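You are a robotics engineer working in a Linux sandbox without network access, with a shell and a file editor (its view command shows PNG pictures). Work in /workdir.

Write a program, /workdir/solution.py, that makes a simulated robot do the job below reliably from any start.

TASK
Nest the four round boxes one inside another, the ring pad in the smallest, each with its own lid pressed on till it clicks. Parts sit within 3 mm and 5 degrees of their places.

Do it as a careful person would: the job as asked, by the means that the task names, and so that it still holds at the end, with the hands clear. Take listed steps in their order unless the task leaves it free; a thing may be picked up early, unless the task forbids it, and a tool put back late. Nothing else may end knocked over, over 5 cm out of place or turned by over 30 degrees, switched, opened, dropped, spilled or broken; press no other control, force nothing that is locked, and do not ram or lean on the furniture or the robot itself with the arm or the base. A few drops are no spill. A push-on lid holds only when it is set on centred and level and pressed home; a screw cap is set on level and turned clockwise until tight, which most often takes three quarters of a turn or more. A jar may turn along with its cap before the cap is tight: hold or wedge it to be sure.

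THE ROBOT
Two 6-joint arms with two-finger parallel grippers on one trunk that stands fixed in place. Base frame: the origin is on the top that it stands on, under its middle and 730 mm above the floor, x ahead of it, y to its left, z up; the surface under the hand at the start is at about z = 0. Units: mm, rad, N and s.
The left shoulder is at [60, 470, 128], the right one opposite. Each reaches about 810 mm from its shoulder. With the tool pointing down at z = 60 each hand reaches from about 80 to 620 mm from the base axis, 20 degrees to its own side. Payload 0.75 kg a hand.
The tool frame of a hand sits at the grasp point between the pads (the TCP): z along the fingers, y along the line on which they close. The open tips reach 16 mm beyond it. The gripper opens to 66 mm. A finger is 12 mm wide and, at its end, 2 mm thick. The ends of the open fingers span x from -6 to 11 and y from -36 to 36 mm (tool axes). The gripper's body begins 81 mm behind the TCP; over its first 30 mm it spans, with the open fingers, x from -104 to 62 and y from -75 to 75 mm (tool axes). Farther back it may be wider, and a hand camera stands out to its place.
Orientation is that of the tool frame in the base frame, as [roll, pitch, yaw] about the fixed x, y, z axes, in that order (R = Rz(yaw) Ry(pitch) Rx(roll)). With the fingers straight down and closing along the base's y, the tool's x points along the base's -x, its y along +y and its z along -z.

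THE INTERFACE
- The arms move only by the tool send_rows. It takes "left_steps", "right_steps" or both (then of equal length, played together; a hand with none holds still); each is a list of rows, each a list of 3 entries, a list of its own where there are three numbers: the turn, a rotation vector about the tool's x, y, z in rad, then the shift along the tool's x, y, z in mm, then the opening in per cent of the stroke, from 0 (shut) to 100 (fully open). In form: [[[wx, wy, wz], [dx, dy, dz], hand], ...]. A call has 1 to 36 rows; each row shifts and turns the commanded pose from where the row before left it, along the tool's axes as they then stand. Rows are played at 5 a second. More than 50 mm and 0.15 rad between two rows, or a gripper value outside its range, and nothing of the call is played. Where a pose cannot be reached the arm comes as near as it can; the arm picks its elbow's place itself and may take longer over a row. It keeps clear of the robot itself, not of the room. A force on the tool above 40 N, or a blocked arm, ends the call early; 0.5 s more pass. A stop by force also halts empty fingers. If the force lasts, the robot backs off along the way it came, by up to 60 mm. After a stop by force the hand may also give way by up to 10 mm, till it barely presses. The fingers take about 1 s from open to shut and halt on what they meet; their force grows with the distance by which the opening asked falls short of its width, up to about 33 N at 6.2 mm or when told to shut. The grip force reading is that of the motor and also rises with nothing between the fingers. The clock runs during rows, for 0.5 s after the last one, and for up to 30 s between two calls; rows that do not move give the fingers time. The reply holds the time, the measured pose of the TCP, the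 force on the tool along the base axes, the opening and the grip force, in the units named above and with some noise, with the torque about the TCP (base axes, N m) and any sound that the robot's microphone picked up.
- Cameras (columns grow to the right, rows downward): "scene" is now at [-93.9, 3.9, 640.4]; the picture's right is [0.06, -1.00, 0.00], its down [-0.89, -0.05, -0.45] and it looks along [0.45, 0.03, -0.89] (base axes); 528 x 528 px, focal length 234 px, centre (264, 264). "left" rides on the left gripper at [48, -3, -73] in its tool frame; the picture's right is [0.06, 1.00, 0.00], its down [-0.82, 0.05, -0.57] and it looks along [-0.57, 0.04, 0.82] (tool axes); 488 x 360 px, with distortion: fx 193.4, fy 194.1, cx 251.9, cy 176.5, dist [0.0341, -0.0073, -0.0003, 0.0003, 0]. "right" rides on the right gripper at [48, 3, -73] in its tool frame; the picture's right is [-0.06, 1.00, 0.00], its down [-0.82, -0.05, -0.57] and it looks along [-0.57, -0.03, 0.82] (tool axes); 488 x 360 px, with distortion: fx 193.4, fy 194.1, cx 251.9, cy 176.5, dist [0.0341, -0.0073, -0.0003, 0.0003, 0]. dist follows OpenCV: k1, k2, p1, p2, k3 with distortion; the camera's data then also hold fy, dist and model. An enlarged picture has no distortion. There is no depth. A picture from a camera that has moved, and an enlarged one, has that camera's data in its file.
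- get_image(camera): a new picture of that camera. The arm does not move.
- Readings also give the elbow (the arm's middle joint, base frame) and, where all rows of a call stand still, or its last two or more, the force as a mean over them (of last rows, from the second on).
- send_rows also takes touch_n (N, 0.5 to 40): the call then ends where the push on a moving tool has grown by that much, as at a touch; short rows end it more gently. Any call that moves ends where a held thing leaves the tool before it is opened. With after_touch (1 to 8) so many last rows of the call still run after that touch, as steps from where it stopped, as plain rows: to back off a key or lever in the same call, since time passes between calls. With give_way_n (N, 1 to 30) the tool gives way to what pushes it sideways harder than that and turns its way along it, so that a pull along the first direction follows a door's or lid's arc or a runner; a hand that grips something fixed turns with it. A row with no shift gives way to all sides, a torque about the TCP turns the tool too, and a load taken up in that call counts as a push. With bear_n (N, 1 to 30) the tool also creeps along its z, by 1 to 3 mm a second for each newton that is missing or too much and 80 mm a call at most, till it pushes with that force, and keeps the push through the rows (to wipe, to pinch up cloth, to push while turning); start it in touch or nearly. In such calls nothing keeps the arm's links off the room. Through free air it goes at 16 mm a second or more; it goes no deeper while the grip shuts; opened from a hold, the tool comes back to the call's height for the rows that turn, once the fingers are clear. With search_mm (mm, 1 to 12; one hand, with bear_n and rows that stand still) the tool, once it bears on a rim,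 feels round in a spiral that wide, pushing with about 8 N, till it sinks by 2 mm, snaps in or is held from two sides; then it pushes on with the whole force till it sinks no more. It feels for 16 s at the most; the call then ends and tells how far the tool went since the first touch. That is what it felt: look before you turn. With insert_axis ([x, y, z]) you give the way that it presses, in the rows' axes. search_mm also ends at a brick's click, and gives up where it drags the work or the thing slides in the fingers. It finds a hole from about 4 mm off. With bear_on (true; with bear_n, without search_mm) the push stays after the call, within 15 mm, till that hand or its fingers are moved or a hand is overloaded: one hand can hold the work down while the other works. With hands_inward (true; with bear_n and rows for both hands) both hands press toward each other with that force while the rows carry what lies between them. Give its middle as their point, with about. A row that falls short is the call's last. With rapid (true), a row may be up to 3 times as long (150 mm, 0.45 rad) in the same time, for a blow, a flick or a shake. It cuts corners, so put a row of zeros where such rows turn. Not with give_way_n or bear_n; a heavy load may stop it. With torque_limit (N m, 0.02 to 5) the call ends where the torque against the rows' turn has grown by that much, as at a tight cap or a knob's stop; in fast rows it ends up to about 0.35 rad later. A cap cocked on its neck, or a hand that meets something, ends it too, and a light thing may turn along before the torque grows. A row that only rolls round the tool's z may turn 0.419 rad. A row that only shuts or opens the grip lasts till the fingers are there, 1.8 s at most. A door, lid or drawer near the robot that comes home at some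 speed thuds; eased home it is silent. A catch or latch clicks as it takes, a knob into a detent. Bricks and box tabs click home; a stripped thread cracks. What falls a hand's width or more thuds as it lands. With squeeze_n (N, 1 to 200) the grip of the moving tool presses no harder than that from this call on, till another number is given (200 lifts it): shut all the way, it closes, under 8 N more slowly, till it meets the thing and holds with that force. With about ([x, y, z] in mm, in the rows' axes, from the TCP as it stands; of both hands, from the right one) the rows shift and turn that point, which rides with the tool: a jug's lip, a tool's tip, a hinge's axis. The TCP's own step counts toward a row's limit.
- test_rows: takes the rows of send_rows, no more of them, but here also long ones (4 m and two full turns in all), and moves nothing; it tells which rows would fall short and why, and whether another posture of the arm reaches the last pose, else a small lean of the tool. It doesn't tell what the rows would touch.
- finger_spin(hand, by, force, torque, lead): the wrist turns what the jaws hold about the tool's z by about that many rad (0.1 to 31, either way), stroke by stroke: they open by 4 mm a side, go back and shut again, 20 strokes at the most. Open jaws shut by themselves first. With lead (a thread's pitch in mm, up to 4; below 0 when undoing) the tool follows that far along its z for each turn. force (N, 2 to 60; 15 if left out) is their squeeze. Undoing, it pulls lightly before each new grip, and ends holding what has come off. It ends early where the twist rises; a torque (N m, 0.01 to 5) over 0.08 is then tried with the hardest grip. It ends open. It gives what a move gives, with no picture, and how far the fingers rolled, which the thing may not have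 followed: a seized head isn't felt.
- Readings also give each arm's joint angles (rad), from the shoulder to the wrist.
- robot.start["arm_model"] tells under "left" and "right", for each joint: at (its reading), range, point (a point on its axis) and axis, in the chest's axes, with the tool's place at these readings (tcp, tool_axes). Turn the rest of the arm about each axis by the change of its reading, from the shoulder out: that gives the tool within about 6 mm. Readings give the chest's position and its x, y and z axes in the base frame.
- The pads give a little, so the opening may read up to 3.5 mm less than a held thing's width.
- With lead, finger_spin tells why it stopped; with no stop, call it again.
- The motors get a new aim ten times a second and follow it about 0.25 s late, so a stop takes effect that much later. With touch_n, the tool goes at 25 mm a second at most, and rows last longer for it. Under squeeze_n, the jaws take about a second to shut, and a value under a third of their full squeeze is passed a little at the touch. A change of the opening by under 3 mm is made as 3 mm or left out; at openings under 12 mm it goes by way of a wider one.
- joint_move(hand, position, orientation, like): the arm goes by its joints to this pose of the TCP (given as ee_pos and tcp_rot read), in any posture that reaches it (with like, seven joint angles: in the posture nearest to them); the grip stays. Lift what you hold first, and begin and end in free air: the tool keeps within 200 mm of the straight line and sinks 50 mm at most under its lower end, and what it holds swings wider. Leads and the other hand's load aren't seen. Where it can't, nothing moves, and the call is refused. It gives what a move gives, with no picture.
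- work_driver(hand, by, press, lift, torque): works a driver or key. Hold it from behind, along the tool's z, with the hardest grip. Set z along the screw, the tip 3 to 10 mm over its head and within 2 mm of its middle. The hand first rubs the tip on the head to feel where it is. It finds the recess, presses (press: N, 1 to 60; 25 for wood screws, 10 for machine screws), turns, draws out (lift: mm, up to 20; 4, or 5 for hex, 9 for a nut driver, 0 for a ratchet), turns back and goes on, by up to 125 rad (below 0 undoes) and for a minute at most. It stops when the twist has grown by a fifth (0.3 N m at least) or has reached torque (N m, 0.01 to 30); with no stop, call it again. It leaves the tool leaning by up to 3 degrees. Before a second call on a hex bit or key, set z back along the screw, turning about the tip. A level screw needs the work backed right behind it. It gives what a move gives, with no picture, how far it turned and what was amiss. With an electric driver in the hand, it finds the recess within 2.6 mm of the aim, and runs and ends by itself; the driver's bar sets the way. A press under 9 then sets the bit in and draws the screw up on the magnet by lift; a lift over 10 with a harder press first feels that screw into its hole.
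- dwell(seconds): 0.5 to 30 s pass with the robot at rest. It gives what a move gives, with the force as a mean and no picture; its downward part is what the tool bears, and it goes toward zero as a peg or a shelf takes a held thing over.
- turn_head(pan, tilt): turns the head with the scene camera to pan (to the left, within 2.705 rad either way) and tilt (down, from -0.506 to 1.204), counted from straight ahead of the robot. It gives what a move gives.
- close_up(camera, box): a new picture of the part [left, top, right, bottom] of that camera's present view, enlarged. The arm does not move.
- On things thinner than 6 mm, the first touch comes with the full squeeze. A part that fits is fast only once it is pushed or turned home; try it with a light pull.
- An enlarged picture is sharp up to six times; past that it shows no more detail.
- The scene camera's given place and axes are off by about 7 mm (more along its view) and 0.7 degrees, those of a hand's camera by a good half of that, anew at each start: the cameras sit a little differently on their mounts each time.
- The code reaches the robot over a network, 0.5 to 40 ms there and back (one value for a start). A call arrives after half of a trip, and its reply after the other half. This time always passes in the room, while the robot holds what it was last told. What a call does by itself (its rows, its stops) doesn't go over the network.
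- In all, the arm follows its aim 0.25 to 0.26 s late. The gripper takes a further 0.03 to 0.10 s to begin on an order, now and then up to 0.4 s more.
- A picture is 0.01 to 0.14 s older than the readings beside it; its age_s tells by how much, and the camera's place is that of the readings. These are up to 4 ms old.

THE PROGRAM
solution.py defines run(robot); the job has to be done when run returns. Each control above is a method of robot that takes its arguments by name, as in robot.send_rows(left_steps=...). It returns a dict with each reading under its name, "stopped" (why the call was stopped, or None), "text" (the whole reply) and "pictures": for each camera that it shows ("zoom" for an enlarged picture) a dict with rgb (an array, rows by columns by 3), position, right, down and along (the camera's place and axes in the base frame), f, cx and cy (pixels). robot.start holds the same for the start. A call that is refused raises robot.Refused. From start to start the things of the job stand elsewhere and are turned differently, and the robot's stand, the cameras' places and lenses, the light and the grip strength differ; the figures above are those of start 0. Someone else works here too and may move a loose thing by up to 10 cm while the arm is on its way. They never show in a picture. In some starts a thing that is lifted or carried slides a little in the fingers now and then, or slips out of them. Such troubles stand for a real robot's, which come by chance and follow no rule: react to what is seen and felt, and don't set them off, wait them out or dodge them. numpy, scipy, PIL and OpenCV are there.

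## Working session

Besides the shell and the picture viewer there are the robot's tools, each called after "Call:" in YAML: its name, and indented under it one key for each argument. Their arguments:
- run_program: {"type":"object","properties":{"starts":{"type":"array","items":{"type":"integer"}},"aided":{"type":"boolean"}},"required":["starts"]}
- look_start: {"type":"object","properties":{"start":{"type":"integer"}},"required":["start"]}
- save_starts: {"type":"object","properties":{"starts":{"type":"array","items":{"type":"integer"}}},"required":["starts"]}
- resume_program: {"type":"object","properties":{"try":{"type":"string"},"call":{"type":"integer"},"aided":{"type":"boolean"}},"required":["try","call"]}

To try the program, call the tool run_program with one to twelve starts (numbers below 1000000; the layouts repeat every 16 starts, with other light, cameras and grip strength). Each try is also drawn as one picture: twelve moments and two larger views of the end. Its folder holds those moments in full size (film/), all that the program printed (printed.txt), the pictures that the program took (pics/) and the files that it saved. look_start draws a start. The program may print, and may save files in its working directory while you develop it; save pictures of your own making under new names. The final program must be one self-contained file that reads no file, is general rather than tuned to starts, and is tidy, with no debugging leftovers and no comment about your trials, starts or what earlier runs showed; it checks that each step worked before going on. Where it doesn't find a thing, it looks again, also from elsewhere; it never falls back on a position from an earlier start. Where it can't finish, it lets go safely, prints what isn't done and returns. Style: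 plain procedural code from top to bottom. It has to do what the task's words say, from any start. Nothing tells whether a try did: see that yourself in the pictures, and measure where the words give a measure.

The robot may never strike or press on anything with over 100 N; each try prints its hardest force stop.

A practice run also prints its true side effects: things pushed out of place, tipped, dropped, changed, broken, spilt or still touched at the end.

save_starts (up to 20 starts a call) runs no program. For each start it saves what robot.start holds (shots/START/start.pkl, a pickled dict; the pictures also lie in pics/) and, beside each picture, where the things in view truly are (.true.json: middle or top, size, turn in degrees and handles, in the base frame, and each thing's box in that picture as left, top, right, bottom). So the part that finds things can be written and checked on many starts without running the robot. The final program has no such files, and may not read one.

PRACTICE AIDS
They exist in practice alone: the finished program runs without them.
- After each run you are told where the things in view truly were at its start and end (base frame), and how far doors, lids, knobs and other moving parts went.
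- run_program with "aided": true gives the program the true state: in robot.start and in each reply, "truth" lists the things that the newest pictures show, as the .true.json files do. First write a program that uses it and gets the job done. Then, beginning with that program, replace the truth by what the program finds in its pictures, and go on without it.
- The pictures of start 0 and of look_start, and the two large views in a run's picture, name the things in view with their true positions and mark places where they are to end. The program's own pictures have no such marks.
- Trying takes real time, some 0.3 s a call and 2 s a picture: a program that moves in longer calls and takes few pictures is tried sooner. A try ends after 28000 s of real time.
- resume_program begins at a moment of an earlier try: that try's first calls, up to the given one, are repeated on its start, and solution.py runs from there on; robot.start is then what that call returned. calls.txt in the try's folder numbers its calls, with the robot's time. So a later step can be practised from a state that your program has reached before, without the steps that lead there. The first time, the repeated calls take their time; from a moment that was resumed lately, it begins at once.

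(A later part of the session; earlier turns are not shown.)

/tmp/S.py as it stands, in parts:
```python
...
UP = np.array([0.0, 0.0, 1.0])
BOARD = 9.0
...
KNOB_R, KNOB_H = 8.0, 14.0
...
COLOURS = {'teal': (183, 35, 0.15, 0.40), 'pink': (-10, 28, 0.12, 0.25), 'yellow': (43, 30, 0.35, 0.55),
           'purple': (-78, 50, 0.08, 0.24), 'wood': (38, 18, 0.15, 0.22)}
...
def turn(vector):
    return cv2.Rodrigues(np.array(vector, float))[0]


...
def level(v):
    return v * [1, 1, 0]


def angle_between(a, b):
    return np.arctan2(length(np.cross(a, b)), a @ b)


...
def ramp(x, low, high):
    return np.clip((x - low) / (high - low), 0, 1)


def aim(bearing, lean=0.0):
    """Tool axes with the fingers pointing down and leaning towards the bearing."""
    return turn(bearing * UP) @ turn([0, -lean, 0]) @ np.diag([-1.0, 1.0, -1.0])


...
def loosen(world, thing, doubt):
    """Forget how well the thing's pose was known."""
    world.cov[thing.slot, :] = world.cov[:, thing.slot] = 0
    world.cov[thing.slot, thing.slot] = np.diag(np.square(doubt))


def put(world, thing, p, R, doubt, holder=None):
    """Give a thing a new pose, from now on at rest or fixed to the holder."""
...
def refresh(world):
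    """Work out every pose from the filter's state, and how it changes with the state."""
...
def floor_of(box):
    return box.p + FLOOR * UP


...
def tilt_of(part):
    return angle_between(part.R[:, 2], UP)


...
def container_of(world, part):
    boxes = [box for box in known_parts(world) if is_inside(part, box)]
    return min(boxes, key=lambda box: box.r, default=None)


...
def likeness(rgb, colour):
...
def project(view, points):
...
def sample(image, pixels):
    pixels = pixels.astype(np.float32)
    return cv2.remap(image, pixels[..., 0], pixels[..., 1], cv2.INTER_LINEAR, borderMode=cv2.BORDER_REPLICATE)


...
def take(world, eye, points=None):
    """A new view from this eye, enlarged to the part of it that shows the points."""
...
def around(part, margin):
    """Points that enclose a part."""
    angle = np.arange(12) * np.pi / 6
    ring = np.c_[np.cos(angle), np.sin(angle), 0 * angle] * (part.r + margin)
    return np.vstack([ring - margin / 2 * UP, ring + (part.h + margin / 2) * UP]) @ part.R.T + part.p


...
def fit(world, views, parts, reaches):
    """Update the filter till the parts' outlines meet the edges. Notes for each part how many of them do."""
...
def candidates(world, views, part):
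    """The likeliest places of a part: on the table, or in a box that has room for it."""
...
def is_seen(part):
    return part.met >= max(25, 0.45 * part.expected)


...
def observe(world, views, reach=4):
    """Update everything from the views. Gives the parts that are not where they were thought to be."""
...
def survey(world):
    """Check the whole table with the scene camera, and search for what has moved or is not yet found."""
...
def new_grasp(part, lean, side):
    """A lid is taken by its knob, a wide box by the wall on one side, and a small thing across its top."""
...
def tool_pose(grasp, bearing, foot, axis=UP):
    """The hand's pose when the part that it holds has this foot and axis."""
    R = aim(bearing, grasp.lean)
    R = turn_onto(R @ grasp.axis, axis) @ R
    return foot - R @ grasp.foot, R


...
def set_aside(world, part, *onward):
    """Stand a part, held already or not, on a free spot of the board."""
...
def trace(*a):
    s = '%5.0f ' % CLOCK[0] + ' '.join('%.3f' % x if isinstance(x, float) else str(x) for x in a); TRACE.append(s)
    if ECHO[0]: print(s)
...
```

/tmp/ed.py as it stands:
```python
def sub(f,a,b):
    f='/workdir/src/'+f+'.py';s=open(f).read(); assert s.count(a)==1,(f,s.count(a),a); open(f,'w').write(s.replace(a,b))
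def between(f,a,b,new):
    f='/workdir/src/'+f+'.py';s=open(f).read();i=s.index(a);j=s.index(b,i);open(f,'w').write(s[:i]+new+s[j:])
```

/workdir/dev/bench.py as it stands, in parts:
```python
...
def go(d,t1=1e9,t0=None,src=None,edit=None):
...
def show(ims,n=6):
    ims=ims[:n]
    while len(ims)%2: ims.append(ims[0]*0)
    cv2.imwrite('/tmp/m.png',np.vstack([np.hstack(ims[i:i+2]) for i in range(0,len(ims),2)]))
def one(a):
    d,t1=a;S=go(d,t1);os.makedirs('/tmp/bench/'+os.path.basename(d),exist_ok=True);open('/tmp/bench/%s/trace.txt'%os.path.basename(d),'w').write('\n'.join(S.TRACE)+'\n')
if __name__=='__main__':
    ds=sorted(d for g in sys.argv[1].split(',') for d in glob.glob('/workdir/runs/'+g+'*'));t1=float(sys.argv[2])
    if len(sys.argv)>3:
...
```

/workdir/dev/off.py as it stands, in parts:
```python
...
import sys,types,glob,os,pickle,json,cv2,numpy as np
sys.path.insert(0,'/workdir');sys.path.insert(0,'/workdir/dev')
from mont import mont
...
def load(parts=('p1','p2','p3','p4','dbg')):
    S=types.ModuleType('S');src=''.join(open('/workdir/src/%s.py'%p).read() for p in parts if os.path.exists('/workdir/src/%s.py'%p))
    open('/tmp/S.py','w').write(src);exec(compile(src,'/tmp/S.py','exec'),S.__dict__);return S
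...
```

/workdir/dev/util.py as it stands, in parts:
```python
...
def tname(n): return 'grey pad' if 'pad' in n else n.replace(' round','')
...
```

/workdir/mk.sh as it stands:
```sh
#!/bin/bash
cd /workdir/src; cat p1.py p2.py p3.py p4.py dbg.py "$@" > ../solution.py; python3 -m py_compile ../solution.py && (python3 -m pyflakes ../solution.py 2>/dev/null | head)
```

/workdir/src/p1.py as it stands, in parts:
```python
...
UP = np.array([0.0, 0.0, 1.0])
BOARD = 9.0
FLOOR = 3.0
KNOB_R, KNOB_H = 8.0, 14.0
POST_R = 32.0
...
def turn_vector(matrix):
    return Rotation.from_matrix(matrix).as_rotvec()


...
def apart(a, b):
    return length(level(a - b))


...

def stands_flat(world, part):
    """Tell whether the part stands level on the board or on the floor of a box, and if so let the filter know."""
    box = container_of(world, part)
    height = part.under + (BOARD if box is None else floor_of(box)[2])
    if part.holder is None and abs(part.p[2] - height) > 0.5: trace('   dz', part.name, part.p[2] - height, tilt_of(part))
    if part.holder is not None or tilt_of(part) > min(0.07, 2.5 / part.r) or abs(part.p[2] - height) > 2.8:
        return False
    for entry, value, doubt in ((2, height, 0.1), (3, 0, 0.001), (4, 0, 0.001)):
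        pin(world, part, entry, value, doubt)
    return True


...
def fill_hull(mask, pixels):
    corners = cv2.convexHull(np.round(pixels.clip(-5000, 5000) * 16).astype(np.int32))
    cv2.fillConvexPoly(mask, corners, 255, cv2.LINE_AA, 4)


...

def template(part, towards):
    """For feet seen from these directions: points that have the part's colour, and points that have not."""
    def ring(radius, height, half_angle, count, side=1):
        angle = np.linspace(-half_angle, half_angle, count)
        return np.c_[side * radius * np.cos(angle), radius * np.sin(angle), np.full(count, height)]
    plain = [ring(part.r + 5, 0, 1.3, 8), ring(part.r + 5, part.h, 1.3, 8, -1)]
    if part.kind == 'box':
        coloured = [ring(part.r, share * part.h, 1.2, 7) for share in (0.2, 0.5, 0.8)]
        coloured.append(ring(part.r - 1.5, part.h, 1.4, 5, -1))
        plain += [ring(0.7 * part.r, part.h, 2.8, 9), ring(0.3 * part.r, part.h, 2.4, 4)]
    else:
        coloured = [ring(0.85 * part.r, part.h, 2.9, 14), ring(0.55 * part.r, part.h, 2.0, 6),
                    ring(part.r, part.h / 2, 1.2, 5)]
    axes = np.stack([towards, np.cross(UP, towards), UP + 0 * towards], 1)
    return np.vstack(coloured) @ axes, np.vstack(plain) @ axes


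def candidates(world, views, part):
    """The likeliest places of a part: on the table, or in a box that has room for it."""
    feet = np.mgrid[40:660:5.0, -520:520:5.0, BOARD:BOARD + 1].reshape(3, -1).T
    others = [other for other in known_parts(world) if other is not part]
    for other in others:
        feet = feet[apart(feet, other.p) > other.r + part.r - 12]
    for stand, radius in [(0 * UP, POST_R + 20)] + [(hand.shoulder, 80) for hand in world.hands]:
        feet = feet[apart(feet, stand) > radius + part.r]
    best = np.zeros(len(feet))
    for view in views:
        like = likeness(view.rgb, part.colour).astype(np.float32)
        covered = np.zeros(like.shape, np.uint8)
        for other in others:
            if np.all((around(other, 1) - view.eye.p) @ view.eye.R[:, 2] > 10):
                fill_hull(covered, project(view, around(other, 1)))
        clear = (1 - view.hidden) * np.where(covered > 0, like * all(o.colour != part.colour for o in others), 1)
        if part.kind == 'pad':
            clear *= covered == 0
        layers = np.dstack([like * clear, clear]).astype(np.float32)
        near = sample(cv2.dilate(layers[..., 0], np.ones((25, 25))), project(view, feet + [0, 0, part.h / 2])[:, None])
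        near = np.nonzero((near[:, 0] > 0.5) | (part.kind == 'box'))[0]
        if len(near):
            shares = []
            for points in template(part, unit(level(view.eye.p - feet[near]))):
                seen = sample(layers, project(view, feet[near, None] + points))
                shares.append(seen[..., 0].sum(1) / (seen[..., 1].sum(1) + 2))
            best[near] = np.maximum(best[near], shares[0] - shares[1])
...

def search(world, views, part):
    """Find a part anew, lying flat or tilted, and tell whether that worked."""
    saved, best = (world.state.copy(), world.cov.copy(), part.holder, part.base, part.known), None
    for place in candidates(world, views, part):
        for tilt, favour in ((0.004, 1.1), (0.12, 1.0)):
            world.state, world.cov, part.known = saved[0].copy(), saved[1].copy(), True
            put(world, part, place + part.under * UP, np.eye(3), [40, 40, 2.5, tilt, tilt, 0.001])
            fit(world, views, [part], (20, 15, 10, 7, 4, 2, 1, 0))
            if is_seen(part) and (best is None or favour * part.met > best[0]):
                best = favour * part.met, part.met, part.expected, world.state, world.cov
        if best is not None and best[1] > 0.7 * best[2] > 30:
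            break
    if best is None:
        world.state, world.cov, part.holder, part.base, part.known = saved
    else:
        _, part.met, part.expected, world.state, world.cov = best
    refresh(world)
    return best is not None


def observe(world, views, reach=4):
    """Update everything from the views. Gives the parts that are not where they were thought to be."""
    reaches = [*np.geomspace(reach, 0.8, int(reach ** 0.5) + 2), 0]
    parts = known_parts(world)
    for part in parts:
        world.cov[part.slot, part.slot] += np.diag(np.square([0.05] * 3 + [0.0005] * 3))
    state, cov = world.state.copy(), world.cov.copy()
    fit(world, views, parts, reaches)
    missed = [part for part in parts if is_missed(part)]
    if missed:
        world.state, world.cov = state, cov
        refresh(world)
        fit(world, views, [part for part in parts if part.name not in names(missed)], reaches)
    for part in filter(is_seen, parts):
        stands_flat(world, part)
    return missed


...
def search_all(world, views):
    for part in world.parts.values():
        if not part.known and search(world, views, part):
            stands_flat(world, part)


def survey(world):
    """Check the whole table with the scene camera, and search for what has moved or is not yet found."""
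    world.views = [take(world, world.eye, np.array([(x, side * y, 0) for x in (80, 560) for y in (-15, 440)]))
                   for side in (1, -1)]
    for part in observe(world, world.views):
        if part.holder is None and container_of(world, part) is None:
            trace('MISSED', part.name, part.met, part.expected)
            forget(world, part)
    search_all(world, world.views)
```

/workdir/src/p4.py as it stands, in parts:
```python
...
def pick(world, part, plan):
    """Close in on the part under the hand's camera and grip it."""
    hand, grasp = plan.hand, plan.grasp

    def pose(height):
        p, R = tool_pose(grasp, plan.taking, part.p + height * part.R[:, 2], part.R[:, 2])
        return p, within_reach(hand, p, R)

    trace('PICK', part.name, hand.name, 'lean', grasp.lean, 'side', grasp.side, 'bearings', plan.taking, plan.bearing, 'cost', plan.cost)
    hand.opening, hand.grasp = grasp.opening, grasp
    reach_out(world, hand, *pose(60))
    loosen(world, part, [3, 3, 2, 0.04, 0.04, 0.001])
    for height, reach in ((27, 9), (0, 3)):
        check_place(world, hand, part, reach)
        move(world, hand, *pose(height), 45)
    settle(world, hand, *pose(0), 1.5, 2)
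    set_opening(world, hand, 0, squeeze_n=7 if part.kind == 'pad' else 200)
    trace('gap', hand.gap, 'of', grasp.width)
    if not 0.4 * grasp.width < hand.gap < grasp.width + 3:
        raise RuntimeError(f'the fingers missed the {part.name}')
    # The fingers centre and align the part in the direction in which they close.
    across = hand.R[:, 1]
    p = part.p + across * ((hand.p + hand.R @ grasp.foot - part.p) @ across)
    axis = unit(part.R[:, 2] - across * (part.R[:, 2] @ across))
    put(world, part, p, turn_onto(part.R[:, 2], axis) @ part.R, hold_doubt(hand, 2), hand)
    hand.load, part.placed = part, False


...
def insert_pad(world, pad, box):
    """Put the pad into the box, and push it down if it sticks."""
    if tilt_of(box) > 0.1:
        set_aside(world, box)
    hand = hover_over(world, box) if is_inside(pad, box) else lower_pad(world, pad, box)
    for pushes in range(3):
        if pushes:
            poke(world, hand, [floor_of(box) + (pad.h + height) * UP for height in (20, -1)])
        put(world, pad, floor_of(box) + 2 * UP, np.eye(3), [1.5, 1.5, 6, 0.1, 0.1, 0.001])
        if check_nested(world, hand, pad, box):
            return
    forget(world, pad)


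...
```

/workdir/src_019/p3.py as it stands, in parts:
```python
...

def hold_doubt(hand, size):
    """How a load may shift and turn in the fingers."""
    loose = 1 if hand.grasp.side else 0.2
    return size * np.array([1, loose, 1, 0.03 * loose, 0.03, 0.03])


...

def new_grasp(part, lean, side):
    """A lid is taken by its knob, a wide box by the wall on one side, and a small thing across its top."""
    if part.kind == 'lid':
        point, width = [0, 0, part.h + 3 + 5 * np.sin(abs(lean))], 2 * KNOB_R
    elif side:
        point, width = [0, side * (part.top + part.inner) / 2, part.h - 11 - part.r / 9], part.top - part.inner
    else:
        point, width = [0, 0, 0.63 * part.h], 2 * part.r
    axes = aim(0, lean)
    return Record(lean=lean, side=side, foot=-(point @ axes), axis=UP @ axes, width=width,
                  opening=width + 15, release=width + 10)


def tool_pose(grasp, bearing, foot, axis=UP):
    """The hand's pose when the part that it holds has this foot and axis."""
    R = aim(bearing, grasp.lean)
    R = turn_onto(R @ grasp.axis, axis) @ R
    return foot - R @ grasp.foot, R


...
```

```bash
cd /workdir && rm -rf src_025 && cp -r src src_025 && cat dev/ed.py && cat > /tmp/e.py <<'E'
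import sys;sys.path.insert(0,'/workdir/dev')
from ed import *
sub('p1','''BOARD = 9.0
''','''BOARD = 9.0
BOARD_SIZE = np.array([320, 660])
''')
sub('p1','''def stands_flat(world, part):
    """Tell whether the part stands level on the board or on the floor of a box, and if so let the filter know."""
    box = container_of(world, part)
    height = part.under + (BOARD if box is None else floor_of(box)[2])
''','''def overhang(world, p):
    """How far a place lies beyond the board's nearest edge, and which way that edge faces."""
    off = (p - world.board)[:2]
    beyond = np.abs(off) - BOARD_SIZE / 2
    return beyond.max(), np.eye(3)[beyond.argmax()] * np.sign(off[beyond.argmax()])


def stands_flat(world, part):
    """Tell whether the part stands level on the board, beside it or in a box, and if so let the filter know."""
    box = container_of(world, part)
    ground = BOARD if overhang(world, part.p)[0] < part.r / 2 else 0.0
    height = part.under + (ground if box is None else floor_of(box)[2])
''')
sub('p1','''def template(part, towards):''','''def find_board(views):
    """The middle of the board: the place at which its outline takes in the most wood."""
    grid = np.mgrid[0:660:2.0, -500:500:2.0, BOARD:BOARD + 1][..., 0].transpose(1, 2, 0)
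    wood = sum(sample((likeness(view.rgb, 'wood') - 0.5) * (1 - view.hidden), project(view, grid)) for view in views)
    total = cv2.blur(wood, (BOARD_SIZE[::-1] // 2).tolist(), borderType=cv2.BORDER_CONSTANT)
    return grid.reshape(-1, 3)[total.argmax()]


def template(part, towards):''')
between('p1','def search(world, views, part):','def observe(','''def ways_to_rest(world, part, place):
    """The likely ways: foot, turn, doubt about the tilt, favour, and the least and most overhang that suits each."""
    ways = [(place, 0 * UP, doubt, favour, -np.inf, 0 if place[2] == BOARD else np.inf)
            for doubt, favour in ((0.004, 1.1), (0.12, 1.0))]
    beyond, outwards = overhang(world, place)
    if place[2] == BOARD and beyond > -15:
        ways += [(place - 0.2 * BOARD * UP, 0.8 * BOARD / part.r * np.cross(UP, outwards), 0.06, 1.05, 0, part.r),
                 (level(place), 0 * UP, 0.004, 1.1, part.r, np.inf)]
    return ways


def search(world, views, part, places):
    """Find a part anew near one of these places, and tell whether that worked."""
    saved, best = (world.state.copy(), world.cov.copy(), part.holder, part.base, part.known), None
    for place in places:
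        for foot, tilt, doubt, favour, least, most in ways_to_rest(world, part, place):
            world.state, world.cov, part.known = saved[0].copy(), saved[1].copy(), True
            put(world, part, foot + part.under * turn(tilt)[:, 2], turn(tilt), [40, 40, 2.5, doubt, doubt, 0.001])
            fit(world, views, [part], (20, 15, 10, 7, 4, 2, 1, 0))
            beyond = overhang(world, part.p)[0]
            score = favour * part.met * (1 - 0.3 * ramp(max(least - beyond, beyond - most), 2, 8))
            trace('    way', part.name, part.p, (part.R[:2, 2] * 1000).round(), '%d/%d' % (part.met, part.expected), 'beyond', beyond, 'score', score)
            if is_seen(part) and (best is None or score > best[0]):
                best = score, part.met, part.expected, world.state, world.cov, part.base
        if best is not None and best[1] > 0.7 * best[2] > 30:
            break
    if best is None:
        world.state, world.cov, part.holder, part.base, part.known = saved
    else:
        _, part.met, part.expected, world.state, world.cov, part.base = best
    refresh(world)
    return best is not None


''')
sub('p1','search(world, views, part):\n            stands_flat','search(world, views, part, candidates(world, views, part)):\n            stands_flat')
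sub('p1','''                   for side in (1, -1)]
    for part in observe''','''                   for side in (1, -1)]
    world.board = find_board(world.views)
    trace('   board', world.board - world.parts['teal box'].p)
    for part in observe''')
sub('p3','''def hold_doubt(''','''def check_rest(world, hand, part):
    """See from close by how a part rests. From afar, a small one looks level even if it leans over an edge."""
    axis = part.R[:, 2]
    search(world, [take(world, hand.eye, around(part, 15))], part, [level(part.p) + BOARD * UP])
    if angle_between(axis, part.R[:, 2]) > 0.15:
        raise RuntimeError(f'the {part.name} does not lie as it seemed to')


def hold_doubt(''')
sub('p4','''    loosen(world, part, [3, 3, 2, 0.04, 0.04, 0.001])
    for height''','''    if part.r < 30 and overhang(world, part.p)[0] > -8 and container_of(world, part) is None:
        check_rest(world, hand, part)
    loosen(world, part, [3, 3, 2, 0.04, 0.04, 0.001])
    for height''')
sub('p4',"squeeze_n=7 if part.kind == 'pad' else 200","squeeze_n=grasp.squeeze")
sub('p4','''    if tilt_of(box) > 0.1:
        set_aside(world, box)
''','''    if tilt_of(box) > 0.1 or overhang(world, box.p)[0] > -5:
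        set_aside(world, box)
        return
''')
between('p3','def new_grasp(','def tool_pose(','''def new_grasp(part, lean, side):
    """A lid is taken by its knob, a wide box by the wall on one side, and a small thing gently across its top."""
    if part.kind == 'lid':
        point, width, squeeze = [0, 0, part.h + 3 + 5 * np.sin(abs(lean))], 2 * KNOB_R, 200
    elif side:
        width, squeeze = part.top - part.inner, 200
        point = [0, side * (part.inner + width / 2), part.h - 11 - part.r / 9]
    else:
        point, width, squeeze = [0, 0, 0.63 * part.h], 2 * part.r, 7
    axes = aim(0, lean)
    return Record(lean=lean, side=side, foot=-(point @ axes), axis=UP @ axes, width=width, squeeze=squeeze,
                  opening=width + 15, release=width + 10)


''')
E
python3 /tmp/e.py && ./mk.sh && cat dev/util.py | head -40
```

```text
def sub(f,a,b):
    f='/workdir/src/'+f+'.py';s=open(f).read(); assert s.count(a)==1,(f,s.count(a),a); open(f,'w').write(s.replace(a,b))
def between(f,a,b,new):
    f='/workdir/src/'+f+'.py';s=open(f).read();i=s.index(a);j=s.index(b,i);open(f,'w').write(s[:i]+new+s[j:])
import pickle,json,glob,cv2,numpy as np,os,sys
sys.path.insert(0,'/workdir')
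from mont import mont
np.set_printoptions(precision=2,suppress=True,linewidth=200)
FILES={}
def loadlog(d):
    L=pickle.load(open(d+'/log.pkl','rb'))
    fs=sorted((f for f in glob.glob(d+'/pics/*.png') if int(os.path.basename(f).split('_')[0])>0),key=lambda f:int(os.path.basename(f).split('_')[0]))
    ks=[k for k,e in enumerate(L) if k and e['r']['pictures']]
    if len(fs)!=len(ks): print('pictures',len(fs),'calls',len(ks))
    FILES[d]=dict(zip(ks,fs));return L
def pic(d,k,cam=None):
    f=FILES[d][k] if k else '%s/pics/000_%s.png'%(d,cam)
    p=json.load(open(f[:-4]+'.json'));p['rgb']=cv2.imread(f)[:,:,::-1].copy();return p
def tname(n): return 'grey pad' if 'pad' in n else n.replace(' round','')
def draw(view,found,k=2,V=None,parts=()):
    im=cv2.resize(np.clip(view.rgb,0,255).astype(np.uint8)[:,:,::-1],None,fx=k,fy=k,interpolation=cv2.INTER_CUBIC)
    for p in parts:
        for x in V.project(view,V.outline(p,view.eye)[0]):
            if abs(x).max()<3000: cv2.circle(im,tuple(np.round((x+.5)*k-.5).astype(int)),0,(255,255,255),-1)
    for e in found:
        if e.view is view:
            for x,n,o in zip(e.pixels,e.normal,e.offset):
                cv2.circle(im,tuple(np.round((x+n*o+.5)*k-.5).astype(int)),1,(0,255,0) if abs(o)<.7 else (0,0,255),-1)
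    return im
```

```bash
cd /workdir && cat > /tmp/e.py <<'E'
import sys;sys.path.insert(0,'/workdir/dev')
from ed import *
sub('p1','''    for entry, value, doubt in ((2, height, 0.1), (3, 0, 0.001), (4, 0, 0.001)):
''','''    for entry, value, doubt in zip((2, 3, 4), (height, *turn_vector(part.base.T)), (0.1, 0.001, 0.001)):
''')
sub('p1','''        feet = feet[apart(feet, other.p) > other.r + part.r - 12]
''','''        inside = apart(feet, other.p) < other.inner - part.r
        feet[inside, 2] = floor_of(other)[2]
        feet = feet[inside | (apart(feet, other.p) > other.r + part.r - 12)]
''')
between('p1','''        covered = np.zeros(like.shape, np.uint8)
''','''        layers = np.dstack''','''        clear = 1 - view.hidden
        for other in others:
            if np.all((around(other, 1) - view.eye.p) @ view.eye.R[:, 2] > 10):
                covered = np.zeros(like.shape, np.uint8)
                fill_hull(covered, project(view, around(other, 1)))
                told_apart = other.colour != part.colour and part.kind != 'pad'
                clear = np.minimum(clear, np.where(covered > 0, like * told_apart, 1))
''')
E
python3 /tmp/e.py && ./mk.sh && sed -n '/^def candidates/,/^def is_seen/p' src/p1.py && cat > dev/first.py <<'E'
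"""first.py GLOBS : first survey of each run with the current source, against the truth of the same layout"""
from bench import *
import re
def truth(s):
    T=json.load(open(glob.glob('/workdir/shots/%d/pics/*scene.true.json'%(s%16))[0]));T=T if isinstance(T,list) else T['things']
    return {tname(t['name']):t for t in T}
def one(d):
    s=int(d.split('start')[-1]);out=[]
    def edit(src): return src.replace("    search_all(world, world.views)","    search_all(world, world.views); raise DONE")
    import builtins;builtins.DONE=Done
    S=go(d,edit=edit);w=S.world;T=truth(s);c=w.parts['teal box'].p
    out.append('%s board %s'%(d.split('/')[-1],(w.board-c)[:2].round()))
    for n,p in w.parts.items():
        if not p.known: out.append('   %s unknown'%n);continue
        if n not in T: continue
        t=T[n];tilt=np.degrees(S.tilt_of(p));hh=(p.h+(14 if p.kind=='lid' else 0))/2
        e=(p.p+hh*p.R[:,2]-c)[:2]-(np.array(t['centre'])-T['teal box']['centre'])[:2]
        if abs(tilt-t['tilt'])>2.5 or np.abs(e).max()>6: out.append('   %s tilt %.0f true %s err %s beyond %.0f z %.1f %d/%d'%(n,tilt,t['tilt'],e.round(),S.overhang(w,p.p)[0],p.p[2],p.met,p.expected))
    return '\n'.join(out)
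if __name__=='__main__':
    import multiprocessing as mp
    ds=sorted(d for g in sys.argv[1].split(',') for d in glob.glob('/workdir/runs/'+g+'*'))
    for o in mp.Pool(2).imap(one,ds): print(o)
E
cd dev && time python3 first.py '019,020,021,022,023,024,025'
```

```text
def candidates(world, views, part):
    """The likeliest places of a part: on the table, or in a box that has room for it."""
    feet = np.mgrid[40:660:5.0, -520:520:5.0, BOARD:BOARD + 1].reshape(3, -1).T
    others = [other for other in known_parts(world) if other is not part]
    for other in others:
        inside = apart(feet, other.p) < other.inner - part.r
        feet[inside, 2] = floor_of(other)[2]
        feet = feet[inside | (apart(feet, other.p) > other.r + part.r - 12)]
    for stand, radius in [(0 * UP, POST_R + 20)] + [(hand.shoulder, 80) for hand in world.hands]:
        feet = feet[apart(feet, stand) > radius + part.r]
    best = np.zeros(len(feet))
    for view in views:
        like = likeness(view.rgb, part.colour).astype(np.float32)
        clear = 1 - view.hidden
        for other in others:
            if np.all((around(other, 1) - view.eye.p) @ view.eye.R[:, 2] > 10):
                covered = np.zeros(like.shape, np.uint8)
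                fill_hull(covered, project(view, around(other, 1)))
                told_apart = other.colour != part.colour and part.kind != 'pad'
                clear = np.minimum(clear, np.where(covered > 0, like * told_apart, 1))
        layers = np.dstack([like * clear, clear]).astype(np.float32)
        near = sample(cv2.dilate(layers[..., 0], np.ones((25, 25))), project(view, feet + [0, 0, part.h / 2])[:, None])
        near = np.nonzero((near[:, 0] > 0.5) | (part.kind == 'box'))[0]
        if len(near):
            shares = []
            for points in template(part, unit(level(view.eye.p - feet[near]))):
                seen = sample(layers, project(view, feet[near, None] + points))
                shares.append(seen[..., 0].sum(1) / (seen[..., 1].sum(1) + 2))
            best[near] = np.maximum(best[near], shares[0] - shares[1])
    for place in part.not_at:
        best[apart(feet, place) < 0.6 * part.r] *= 0.6
    places = []
    while len(places) < 3 and best.max() > 0.2:
        places.append(feet[best.argmax()])
        best[length(feet - places[-1]) < 0.6 * part.r] = 0
    floors = [floor_of(box) for box in others
              if box.inner > part.r and not any(is_inside(other, box) for other in others)]
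    return places + [floor for floor in floors
                     if part.kind != 'pad' or all(apart(floor, place) > 6 for place in part.not_at)]


def is_seen(part):
019_start49 board [ 363. -173.]
019_start50 board [-2. 13.]
019_start58 board [ 359. -174.]
019_start59 board [172.   2.]
019_start60 board [-2. -4.]
019_start61 board [165.  20.]
019_start62 board [356. 170.]
019_start63 board [-3. -1.]
019_start64 board [366. 162.]
019_start73 board [-2.  6.]
020_start101 board [349. 172.]
020_start102 board [ 367. -178.]
020_start103 board [2. 1.]
   grey pad tilt 0 true 0 err [ 9. -1.] beyond -52 z 9.0 123/235
020_start104 board [190.   2.]
020_start105 board [-8.  4.]
020_start106 board [ 362. -174.]
020_start107 board [172.  -2.]
020_start108 board [11.  8.]
020_start109 board [7. 2.]
020_start110 board [367. 160.]
020_start111 board [278.   1.]
   yellow box tilt 13 true 13 err [-9.  2.] beyond -33 z 8.0 148/162
   yellow lid tilt 1 true 0 err [-8.  1.] beyond 25 z 4.9 165/181
   purple lid tilt 0 true 0 err [-7.  4.] beyond -10 z 9.0 93/113
020_start112 board [360. 165.]
021_start113 board [358. 161.]
021_start114 board [-7.  9.]
021_start115 board [364. 171.]
   yellow box tilt 0 true 14 err [ 3. -0.] beyond 37 z -0.0 98/130
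021_start116 board [ 361. -175.]
   purple lid tilt 15 true 16 err [-8.  5.] beyond 138 z 7.2 133/176
021_start117 board [ 362. -173.]
021_start118 board [358. 166.]
021_start119 board [9. 7.]
021_start120 board [164.   5.]
022_start2001 board [ 372. -174.]
022_start2002 board [-7.  5.]
022_start2003 board [ 363. -184.]
   yellow box tilt 14 true 14 err [-6. -1.] beyond 51 z 7.5 158/168
   yellow lid tilt 8 true 8 err [-7. -3.] beyond 189 z 4.4 168/181
022_start2004 board [361. 170.]
   purple lid tilt 16 true 16 err [-9.  4.] beyond 174 z 5.4 137/176
022_start2005 board [361. 164.]
022_start2006 board [349. 163.]
   yellow box tilt 4 true 0 err [-4. -2.] beyond 36 z 6.4 166/186
022_start2007 board [160.  30.]
022_start2008 board [180.  -1.]
022_start2009 board [-2. -1.]
022_start2010 board [360. 168.]
022_start2011 board [166.   6.]
022_start2012 board [6. 5.]
023_start31013 board [362. 161.]
023_start31014 board [ 367. -170.]
023_start31015 board [8. 7.]
   grey pad tilt 4 true 0 err [-0.  0.] beyond -37 z 8.0 143/229
023_start31016 board [189.   7.]
023_start31017 board [151.  10.]
023_start31018 board [ 358. -179.]
023_start31019 board [163.   6.]
023_start31020 board [374. 164.]
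   yellow lid tilt 10 true 10 err [-7. -1.] beyond 69 z 4.5 167/181
   purple lid tilt 21 true 21 err [-7.  1.] beyond 61 z 7.5 154/199
023_start31021 board [-3. 14.]
023_start31022 board [364. 171.]
023_start31023 board [263.  -6.]
   purple lid tilt 0 true 0 err [-9.  1.] beyond -23 z 9.0 86/106
023_start31024 board [ 367. -179.]
024_start31013 board [362. 161.]
024_start31014 board [ 367. -170.]
024_start31015 board [8. 7.]
   grey pad tilt 6 true 0 err [-0.  0.] beyond -37 z 8.8 135/223
024_start31016 board [189.   7.]
024_start34 board [-14.  25.]
024_start57 board [1. 8.]
025_start113 board [358. 161.]
025_start115 board [364. 171.]
   yellow box tilt 0 true 14 err [ 3. -0.] beyond 37 z -0.0 98/130
025_start117 board [ 362. -173.]
025_start118 board [358. 166.]
025_start119 board [9. 7.]
025_start120 board [164.   5.]
025_start121 board [-3. -1.]
025_start122 board [368. 168.]
real	2m16.568s
user	4m13.715s
sys	0m12.486s
```

```bash
cd /workdir/dev && cat > board.py <<'E'
from bench import *
def views_of(d):
    def edit(src): return src.replace("    world.board = find_board(world.views)","    raise DONE")
    import builtins;builtins.DONE=Done
    S=go(d,edit=edit);return S
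if __name__=='__main__':
    ims=[]
    for r in ('019_start49','019_start59','020_start111','024_start34','022_start2007','023_start31023'):
        S=views_of('/workdir/runs/'+r);S.COLOURS['mat']=(130,35,.1,.2)
        grid = np.mgrid[0:660:2.0, -500:500:2.0, 9:10][..., 0].transpose(1, 2, 0)
        f=lambda g:sum(S.sample(g(v)*((1-v.hidden) if g(v).ndim==2 else (1-v.hidden)[...,None]),S.project(v,grid)) for v in S.world.views)
        rgb=f(lambda v:v.rgb.astype(np.float32));w=f(lambda v:S.likeness(v.rgb,'wood'));m=f(lambda v:S.likeness(v.rgb,'mat'))
        ims.append(np.hstack([rgb.clip(0,255)[::-1,::-1,::-1],np.dstack([0*w,m,w]).clip(0,1)[::-1,::-1]*255]).astype(np.uint8))
    cv2.imwrite('/tmp/m.png',cv2.resize(np.vstack([np.hstack(ims[i:i+2]) for i in range(0,6,2)]),None,fx=.75,fy=.75))
E
python3 board.py
```

```text
(no output)
```

View /tmp/m.png

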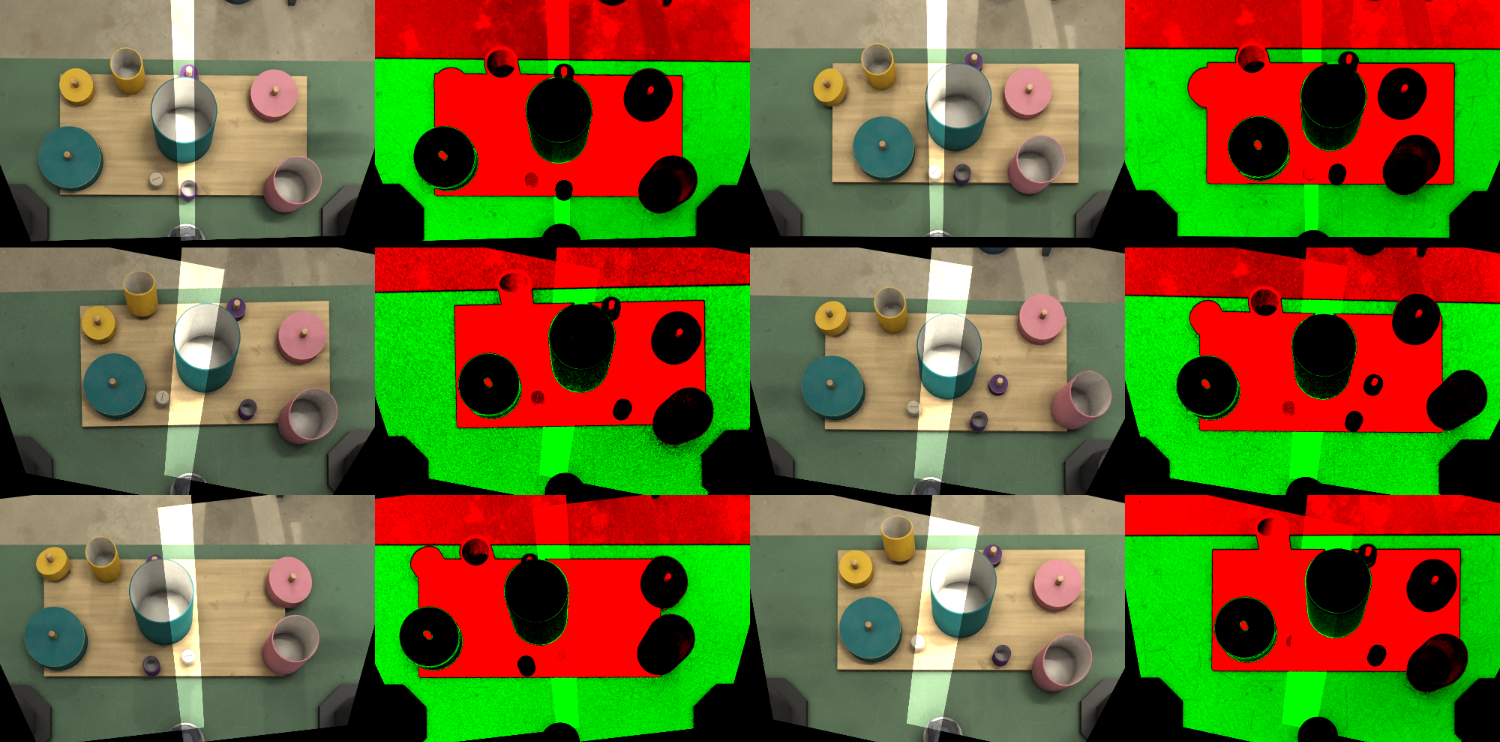

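```bash
cd /workdir && cat > /tmp/e.py <<'E'
import sys;sys.path.insert(0,'/workdir/dev')
from ed import *
between('p1','def find_board(','def template(','''def find_board(views):
    """The middle of the board: the place at which its outline best parts wood from what lies around it."""
    grid = np.mgrid[0:660:2.0, -500:500:2.0, BOARD:BOARD + 1][..., 0].transpose(1, 2, 0)
    wood = np.max([sample(likeness(view.rgb, 'wood') * (1 - view.hidden), project(view, grid)) for view in views], 0)
    less, even, more = [cv2.boxFilter(wood, -1, (BOARD_SIZE[::-1] // 2 + band).tolist(), normalize=False,
                                      borderType=cv2.BORDER_CONSTANT) for band in (-12, 0, 12)]
    return grid.reshape(-1, 3)[(2 * even - less - more).argmax()]


''')
E
python3 /tmp/e.py && ./mk.sh && cd dev && python3 - <<'E'
s=open('first.py').read()
s=s.replace("        if abs(tilt-t['tilt'])>2.5 or np.abs(e).max()>6:","""        b=T['box board'];tb=(np.abs(np.array(t['centre'])-b['centre'])[:2]-[160,330]).max();mid=p.p+hh*p.R[:,2]
        if tb>-25: out[0]+=' %+.0f'%(S.overhang(w,mid)[0]-tb)
        if abs(tilt-t['tilt'])>2.5:""")
open('first.py','w').write(s)
E
time python3 first.py '019,020,021,022,023,024,025'
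```

```text
multiprocessing.pool.RemoteTraceback: 
"""
Traceback (most recent call last):
  File "/workdir/dev/first.py", line 18, in one
    b=T['box board'];tb=(np.abs(np.array(t['centre'])-b['centre'])[:2]-[160,330]).max();mid=p.p+hh*p.R[:,2]
      ~^^^^^^^^^^^^^
KeyError: 'box board'
"""

The above exception was the direct cause of the following exception:

Traceback (most recent call last):
  File "/workdir/dev/first.py", line 25, in <module>
    for o in mp.Pool(2).imap(one,ds): print(o)
             ~~~~~~~~~~~~~~~^^^^^^^^
KeyError: 'box board'

real	0m3.955s
user	0m6.934s
sys	0m0.657s
```

```bash
cd /workdir/dev && sed -i "s/T\['box board'\]/T['round box board']/" first.py && time python3 first.py '019,020,021,022,023,024,025'
```

```text
019_start49 board [2. 9.] +2 -2 +3 -2
019_start50 board [-2. 11.] +11 +2 -2 +2 -3
019_start58 board [-4. -8.] +9
019_start59 board [-4.  0.] -3 +1 +3 -4
019_start60 board [-2. -6.] +0 -2 -3 +2
019_start61 board [-2. 10.] -8 +10
019_start62 board [ -5. -11.] -4 +5 +5 -5
019_start63 board [-3. -3.] +1 +4
019_start64 board [1. 5.] -2 -4 -2 +1
019_start73 board [-2.  6.] -0 +3 -1 -4 -5 +1
020_start101 board [-12.  12.] -11 -12
020_start102 board [2. 6.] -3 +2 -3 -3
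020_start103 board [ 2. -3.] -3 +2 -2 -3
020_start104 board [8. 0.] +10 +1 +1 -11
020_start105 board [-8.  4.] -5 +9 -7 -2 +1 +7
020_start106 board [-1.  2.] -2
020_start107 board [ 1. -3.] +1 +5 -2 +1
020_start108 board [11.  8.] -10 +11 -10 -10
020_start109 board [7. 2.] +0 +3
020_start110 board [7. 1.] +8 -7 -8 +7
020_start111 board [ 5. -4.] +3 -8
020_start112 board [-1. 13.] +1 -12 +10 -1
   purple lid tilt 20 true 0 err [9. 0.] beyond 2 z 6.4 134/199
021_start113 board [-2.  7.] -1 +3 -0 +1
021_start114 board [-7.  9.] +9 +6 -8 +8 -1
021_start115 board [ 1. -5.] +4 -1 +4 -2
021_start116 board [-2.  1.] +2 -2 -1 +1 -2
021_start117 board [ 1. -3.] +5 +1
021_start118 board [-5. -6.] +5 -4 +6 +3
021_start119 board [9. 5.] +5 +9 +6 -8
021_start120 board [-16.  -2.] -18 -1 +5 +24
022_start2001 board [ 9. -4.] +10 -9 +11 -11
022_start2002 board [-7.  5.] +5 +6 -7 +7 -1
022_start2003 board [-2. -0.] -1 +2 +0 +0
022_start2004 board [1. 2.] -0 +2 -2 +2 +1
022_start2005 board [-1.  9.] -8 -1
022_start2006 board [-10.  -8.] +11 -8 +12 +8
022_start2007 board [-8. -7.] -7 -8 -7 +6
022_start2008 board [-1. -3.] -1 -2 +4 -0
022_start2009 board [-2. -1.] -3 +0 -2 +2 +1 +0
022_start2010 board [-7.  4.] -5
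022_start2011 board [7. 4.] +8 -2 -8 +7
022_start2012 board [6. 1.] -8 +6 -10 -7
023_start31013 board [3. 3.] -1 +3
023_start31014 board [4. 4.] -2 +6 -1 -5
023_start31015 board [8. 5.] +5 +8 +6 -6
   grey pad tilt 4 true 0 err [-0.  0.] beyond -37 z 8.0 143/229
023_start31016 board [ 7. -3.] +7 -2 +5 -9
023_start31017 board [-2.  4.] -0 +3 -2 -3 -5 +1
023_start31018 board [3. 7.] -7
023_start31019 board [-11.   3.] -10 -1 +10 -10
023_start31020 board [ 5. 10.] -5 +4 -8 -5
023_start31021 board [-5. 14.] -12 +15
023_start31022 board [ 0. -5.] +5 -2 +3 +1
023_start31023 board [ 1. -5.] +5 -1
023_start31024 board [-2. -9.] +2 +9 +2 -2
024_start31013 board [3. 3.] -2 +3
024_start31014 board [4. 4.] -2 +6 -1 -5
024_start31015 board [8. 5.] +5 +8 +6 -6
   grey pad tilt 6 true 0 err [-0.  0.] beyond -37 z 8.8 135/223
024_start31016 board [ 7. -3.] +7 -2 +5 -9
024_start34 board [-14.  27.] +27 +14 -14 +14 +9
024_start57 board [1. 8.] +2 -1 +2 -6 -8 -2
025_start113 board [-2.  7.] -1 +3 -0 +1
025_start115 board [ 1. -5.] +4 -1 +4 -2
025_start117 board [ 1. -3.] +5 +1
025_start118 board [-4. -6.] +5 -4 +6 +3
025_start119 board [9. 5.] +5 +9 +6 -8
025_start120 board [-16.  -2.] -18 -1 +5 +24
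025_start121 board [-3. -1.] -3 +3 -3 +3 +1 +1
025_start122 board [1. 0.] +1
real	1m42.625s
user	3m11.138s
sys	0m11.365s
```

```bash
cd /workdir/dev && cat > board2.py <<'E'
from board import *
ims=[]
for r in sys.argv[1:]:
    S=views_of('/workdir/runs/'+r);w=S.world;w.board=S.find_board(w.views);S.search_all(w,w.views)
    grid = np.mgrid[0:660:1.0, -500:500:1.0, 9:10][..., 0].transpose(1, 2, 0)
    rgb=np.max([S.sample(v.rgb*(1-v.hidden)[...,None],S.project(v,grid)) for v in w.views],0).clip(0,255).astype(np.uint8)[:,:,::-1].copy()
    for c,col in ((w.board,(0,0,255)),(w.parts['teal box'].p,(255,255,0))):
        cv2.rectangle(rgb,(int(c[1]+500-330),int(c[0]-160)),(int(c[1]+500+330),int(c[0]+160)),col,1)
    ims.append(rgb[60:580,100:900][::-1,::-1]);print(r,w.board,w.parts['teal box'].p,w.eye.p)
cv2.imwrite('/tmp/m.png',np.vstack([np.hstack(ims[i:i+2]) for i in range(0,len(ims),2)]))
E
python3 board2.py 020_start108 021_start120 024_start34 020_start101
```

```text
020_start108 [308.  10.   9.] [297.32   2.21   9.  ] [-83.66   4.82 647.76]
021_start120 [324. -42.   9.] [340.26 -39.81   9.  ] [-90.62  -8.57 648.47]
024_start34 [328. -14.   9.] [342.36 -41.21   9.  ] [-86.14 -11.69 659.88]
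020_start101 [284.  10.   9.] [296.28  -2.42   9.  ] [-93.16   5.66 648.58]
```

View /tmp/m.png

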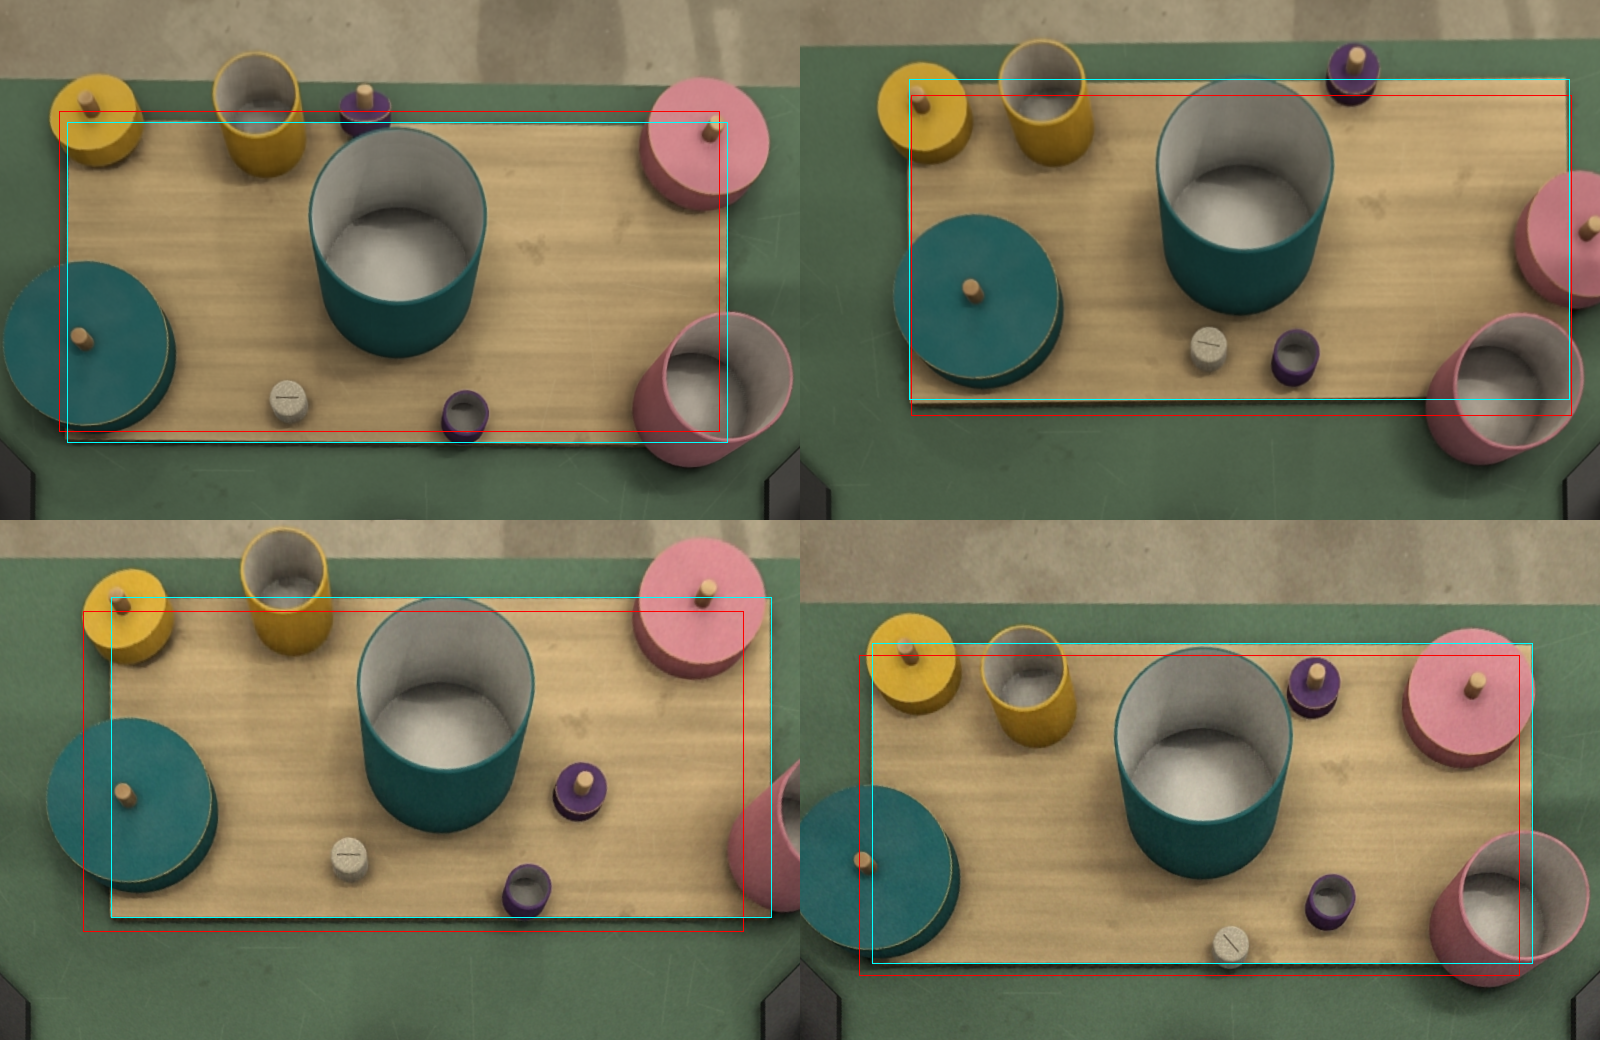

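```bash
cd /workdir && cat > /tmp/e.py <<'E'
import sys;sys.path.insert(0,'/workdir/dev')
from ed import *
between('p1','def search_all(','def survey(','''def search_all(world, views):
    for part in world.parts.values():
        if not part.known and search(world, views, part, candidates(world, views, part)):
            stands_flat(world, part)
            world.board = find_board(world.views)


''')
E
python3 /tmp/e.py && ./mk.sh && cd dev && time python3 first.py '019,020,021,022,023,024,025'
```

```text
019_start49 board [-0.  1.] +0 +0 +1 -0
019_start50 board [-2.  1.] +1 +2 -2 +2 -0
019_start58 board [-2.  2.] -1
019_start59 board [-2.  0.] -1 +1 +1 -2
019_start60 board [-2.  2.] +0 -2 -3 +2
019_start61 board [-2.  0.] +2 -0
019_start62 board [-1.  1.] +0 +1 +1 -1
019_start63 board [-1.  1.] +3 +2
019_start64 board [-1.  1.] +0 -0 +0 -1
019_start73 board [-0. -0.] +2 +1 +1 +2 -1 -1
020_start101 board [-0.  0.] +1 -0
020_start102 board [-2.  2.] +1 -2 +1 +1
020_start103 board [-2.  3.] +3 -2 +4 +1
020_start104 board [-2.  2.] -0 +3 -1 -1
020_start105 board [-2.  2.] +1 +3 -1 -0 -3 +1
020_start106 board [-1.  2.] -2
020_start107 board [-1.  1.] -1 +1 +0 -1
020_start108 board [-1.  2.] +2 -1 +2 +3
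020_start109 board [-1. -0.] +2 +1
020_start110 board [-1.  3.] -0 +1 +0 -1
020_start111 board [-1.  2.] -3 -1
020_start112 board [-1.  1.] +1 -0 +10 -1
   purple lid tilt 20 true 0 err [9. 0.] beyond 2 z 6.4 134/199
021_start113 board [-0.  1.] +1 +1 +2 -1
021_start114 board [-1.  3.] +3 -0 -2 +2 -1
021_start115 board [-1.  1.] +1 +3 -2 +0
021_start116 board [-0.  3.] +0 +0 -3 +3 +0
021_start117 board [-1.  1.] +1 -1
021_start118 board [-1.  2.] +1 +0 +2 -1
021_start119 board [-3.  1.] +1 -3 +2 +4
021_start120 board [-2.  3.] -5 +4 -1 +1
022_start2001 board [-1.  0.] +0 +1 +1 -1
022_start2002 board [-3.  1.] +1 +2 -3 +3 +1
022_start2003 board [-2.  2.] -1 +2 -2 +0
022_start2004 board [-1.  2.] +2 -0 -2 +2 -1
022_start2005 board [-1.  1.] +0 -1
022_start2006 board [-2.  2.] +3 -0 +4 +0
022_start2007 board [-1.  1.] +2 -1 +1 +0
022_start2008 board [-1.  3.] -1 +4 -2 -0
022_start2009 board [-2. -1.] -3 +0 -2 +2 +1 +0
022_start2010 board [-1.  2.] -3
022_start2011 board [-1. -0.] +0 +2 -0 -1
022_start2012 board [-2.  3.] +0 -2 -3 +3
023_start31013 board [-1.  1.] +1 -1
023_start31014 board [-0.  0.] +2 +2 +3 -1
023_start31015 board [-2.  1.] +1 -2 +2 +4
   grey pad tilt 4 true 0 err [-0.  0.] beyond -47 z 8.0 143/229
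023_start31016 board [-1.  3.] -1 +4 -1 -1
023_start31017 board [-2.  0.] -0 +3 -2 +1 -1 +1
023_start31018 board [-1.  1.] -1
023_start31019 board [-3.  1.] -2 +1 +2 -2
023_start31020 board [-1.  2.] +1 -2 -2 +2
023_start31021 board [-3. -0.] +2 +1
023_start31022 board [0. 1.] +5 -2 +3 +1
023_start31023 board [-1.  1.] +3 +2
023_start31024 board [-0.  1.] -0 -1 -0 +0
024_start31013 board [-1.  1.] +0 -1
024_start31014 board [-0.  0.] +2 +2 +3 -1
024_start31015 board [-2.  1.] +1 -2 +2 +4
   grey pad tilt 6 true 0 err [-0.  0.] beyond -47 z 8.8 135/223
024_start31016 board [-1.  3.] -1 +4 -1 -1
024_start34 board [-2.  1.] +1 +2 -2 +2 -1
024_start57 board [-3. -0.] -2 +3 -2 +2 +0 +2
025_start113 board [-0.  1.] +1 +1 +2 -1
025_start115 board [-1.  1.] +1 +3 -2 +0
025_start117 board [-1.  1.] +1 -1
025_start118 board [-0.  2.] +1 +0 +2 -1
025_start119 board [-3.  1.] +1 -3 +2 +4
025_start120 board [-3.  3.] -5 +4 -1 +1
025_start121 board [-1.  1.] -1 +1 -1 +1 -1 -1
025_start122 board [-1.  2.] -1
real	1m53.735s
user	3m33.874s
sys	0m10.738s
```

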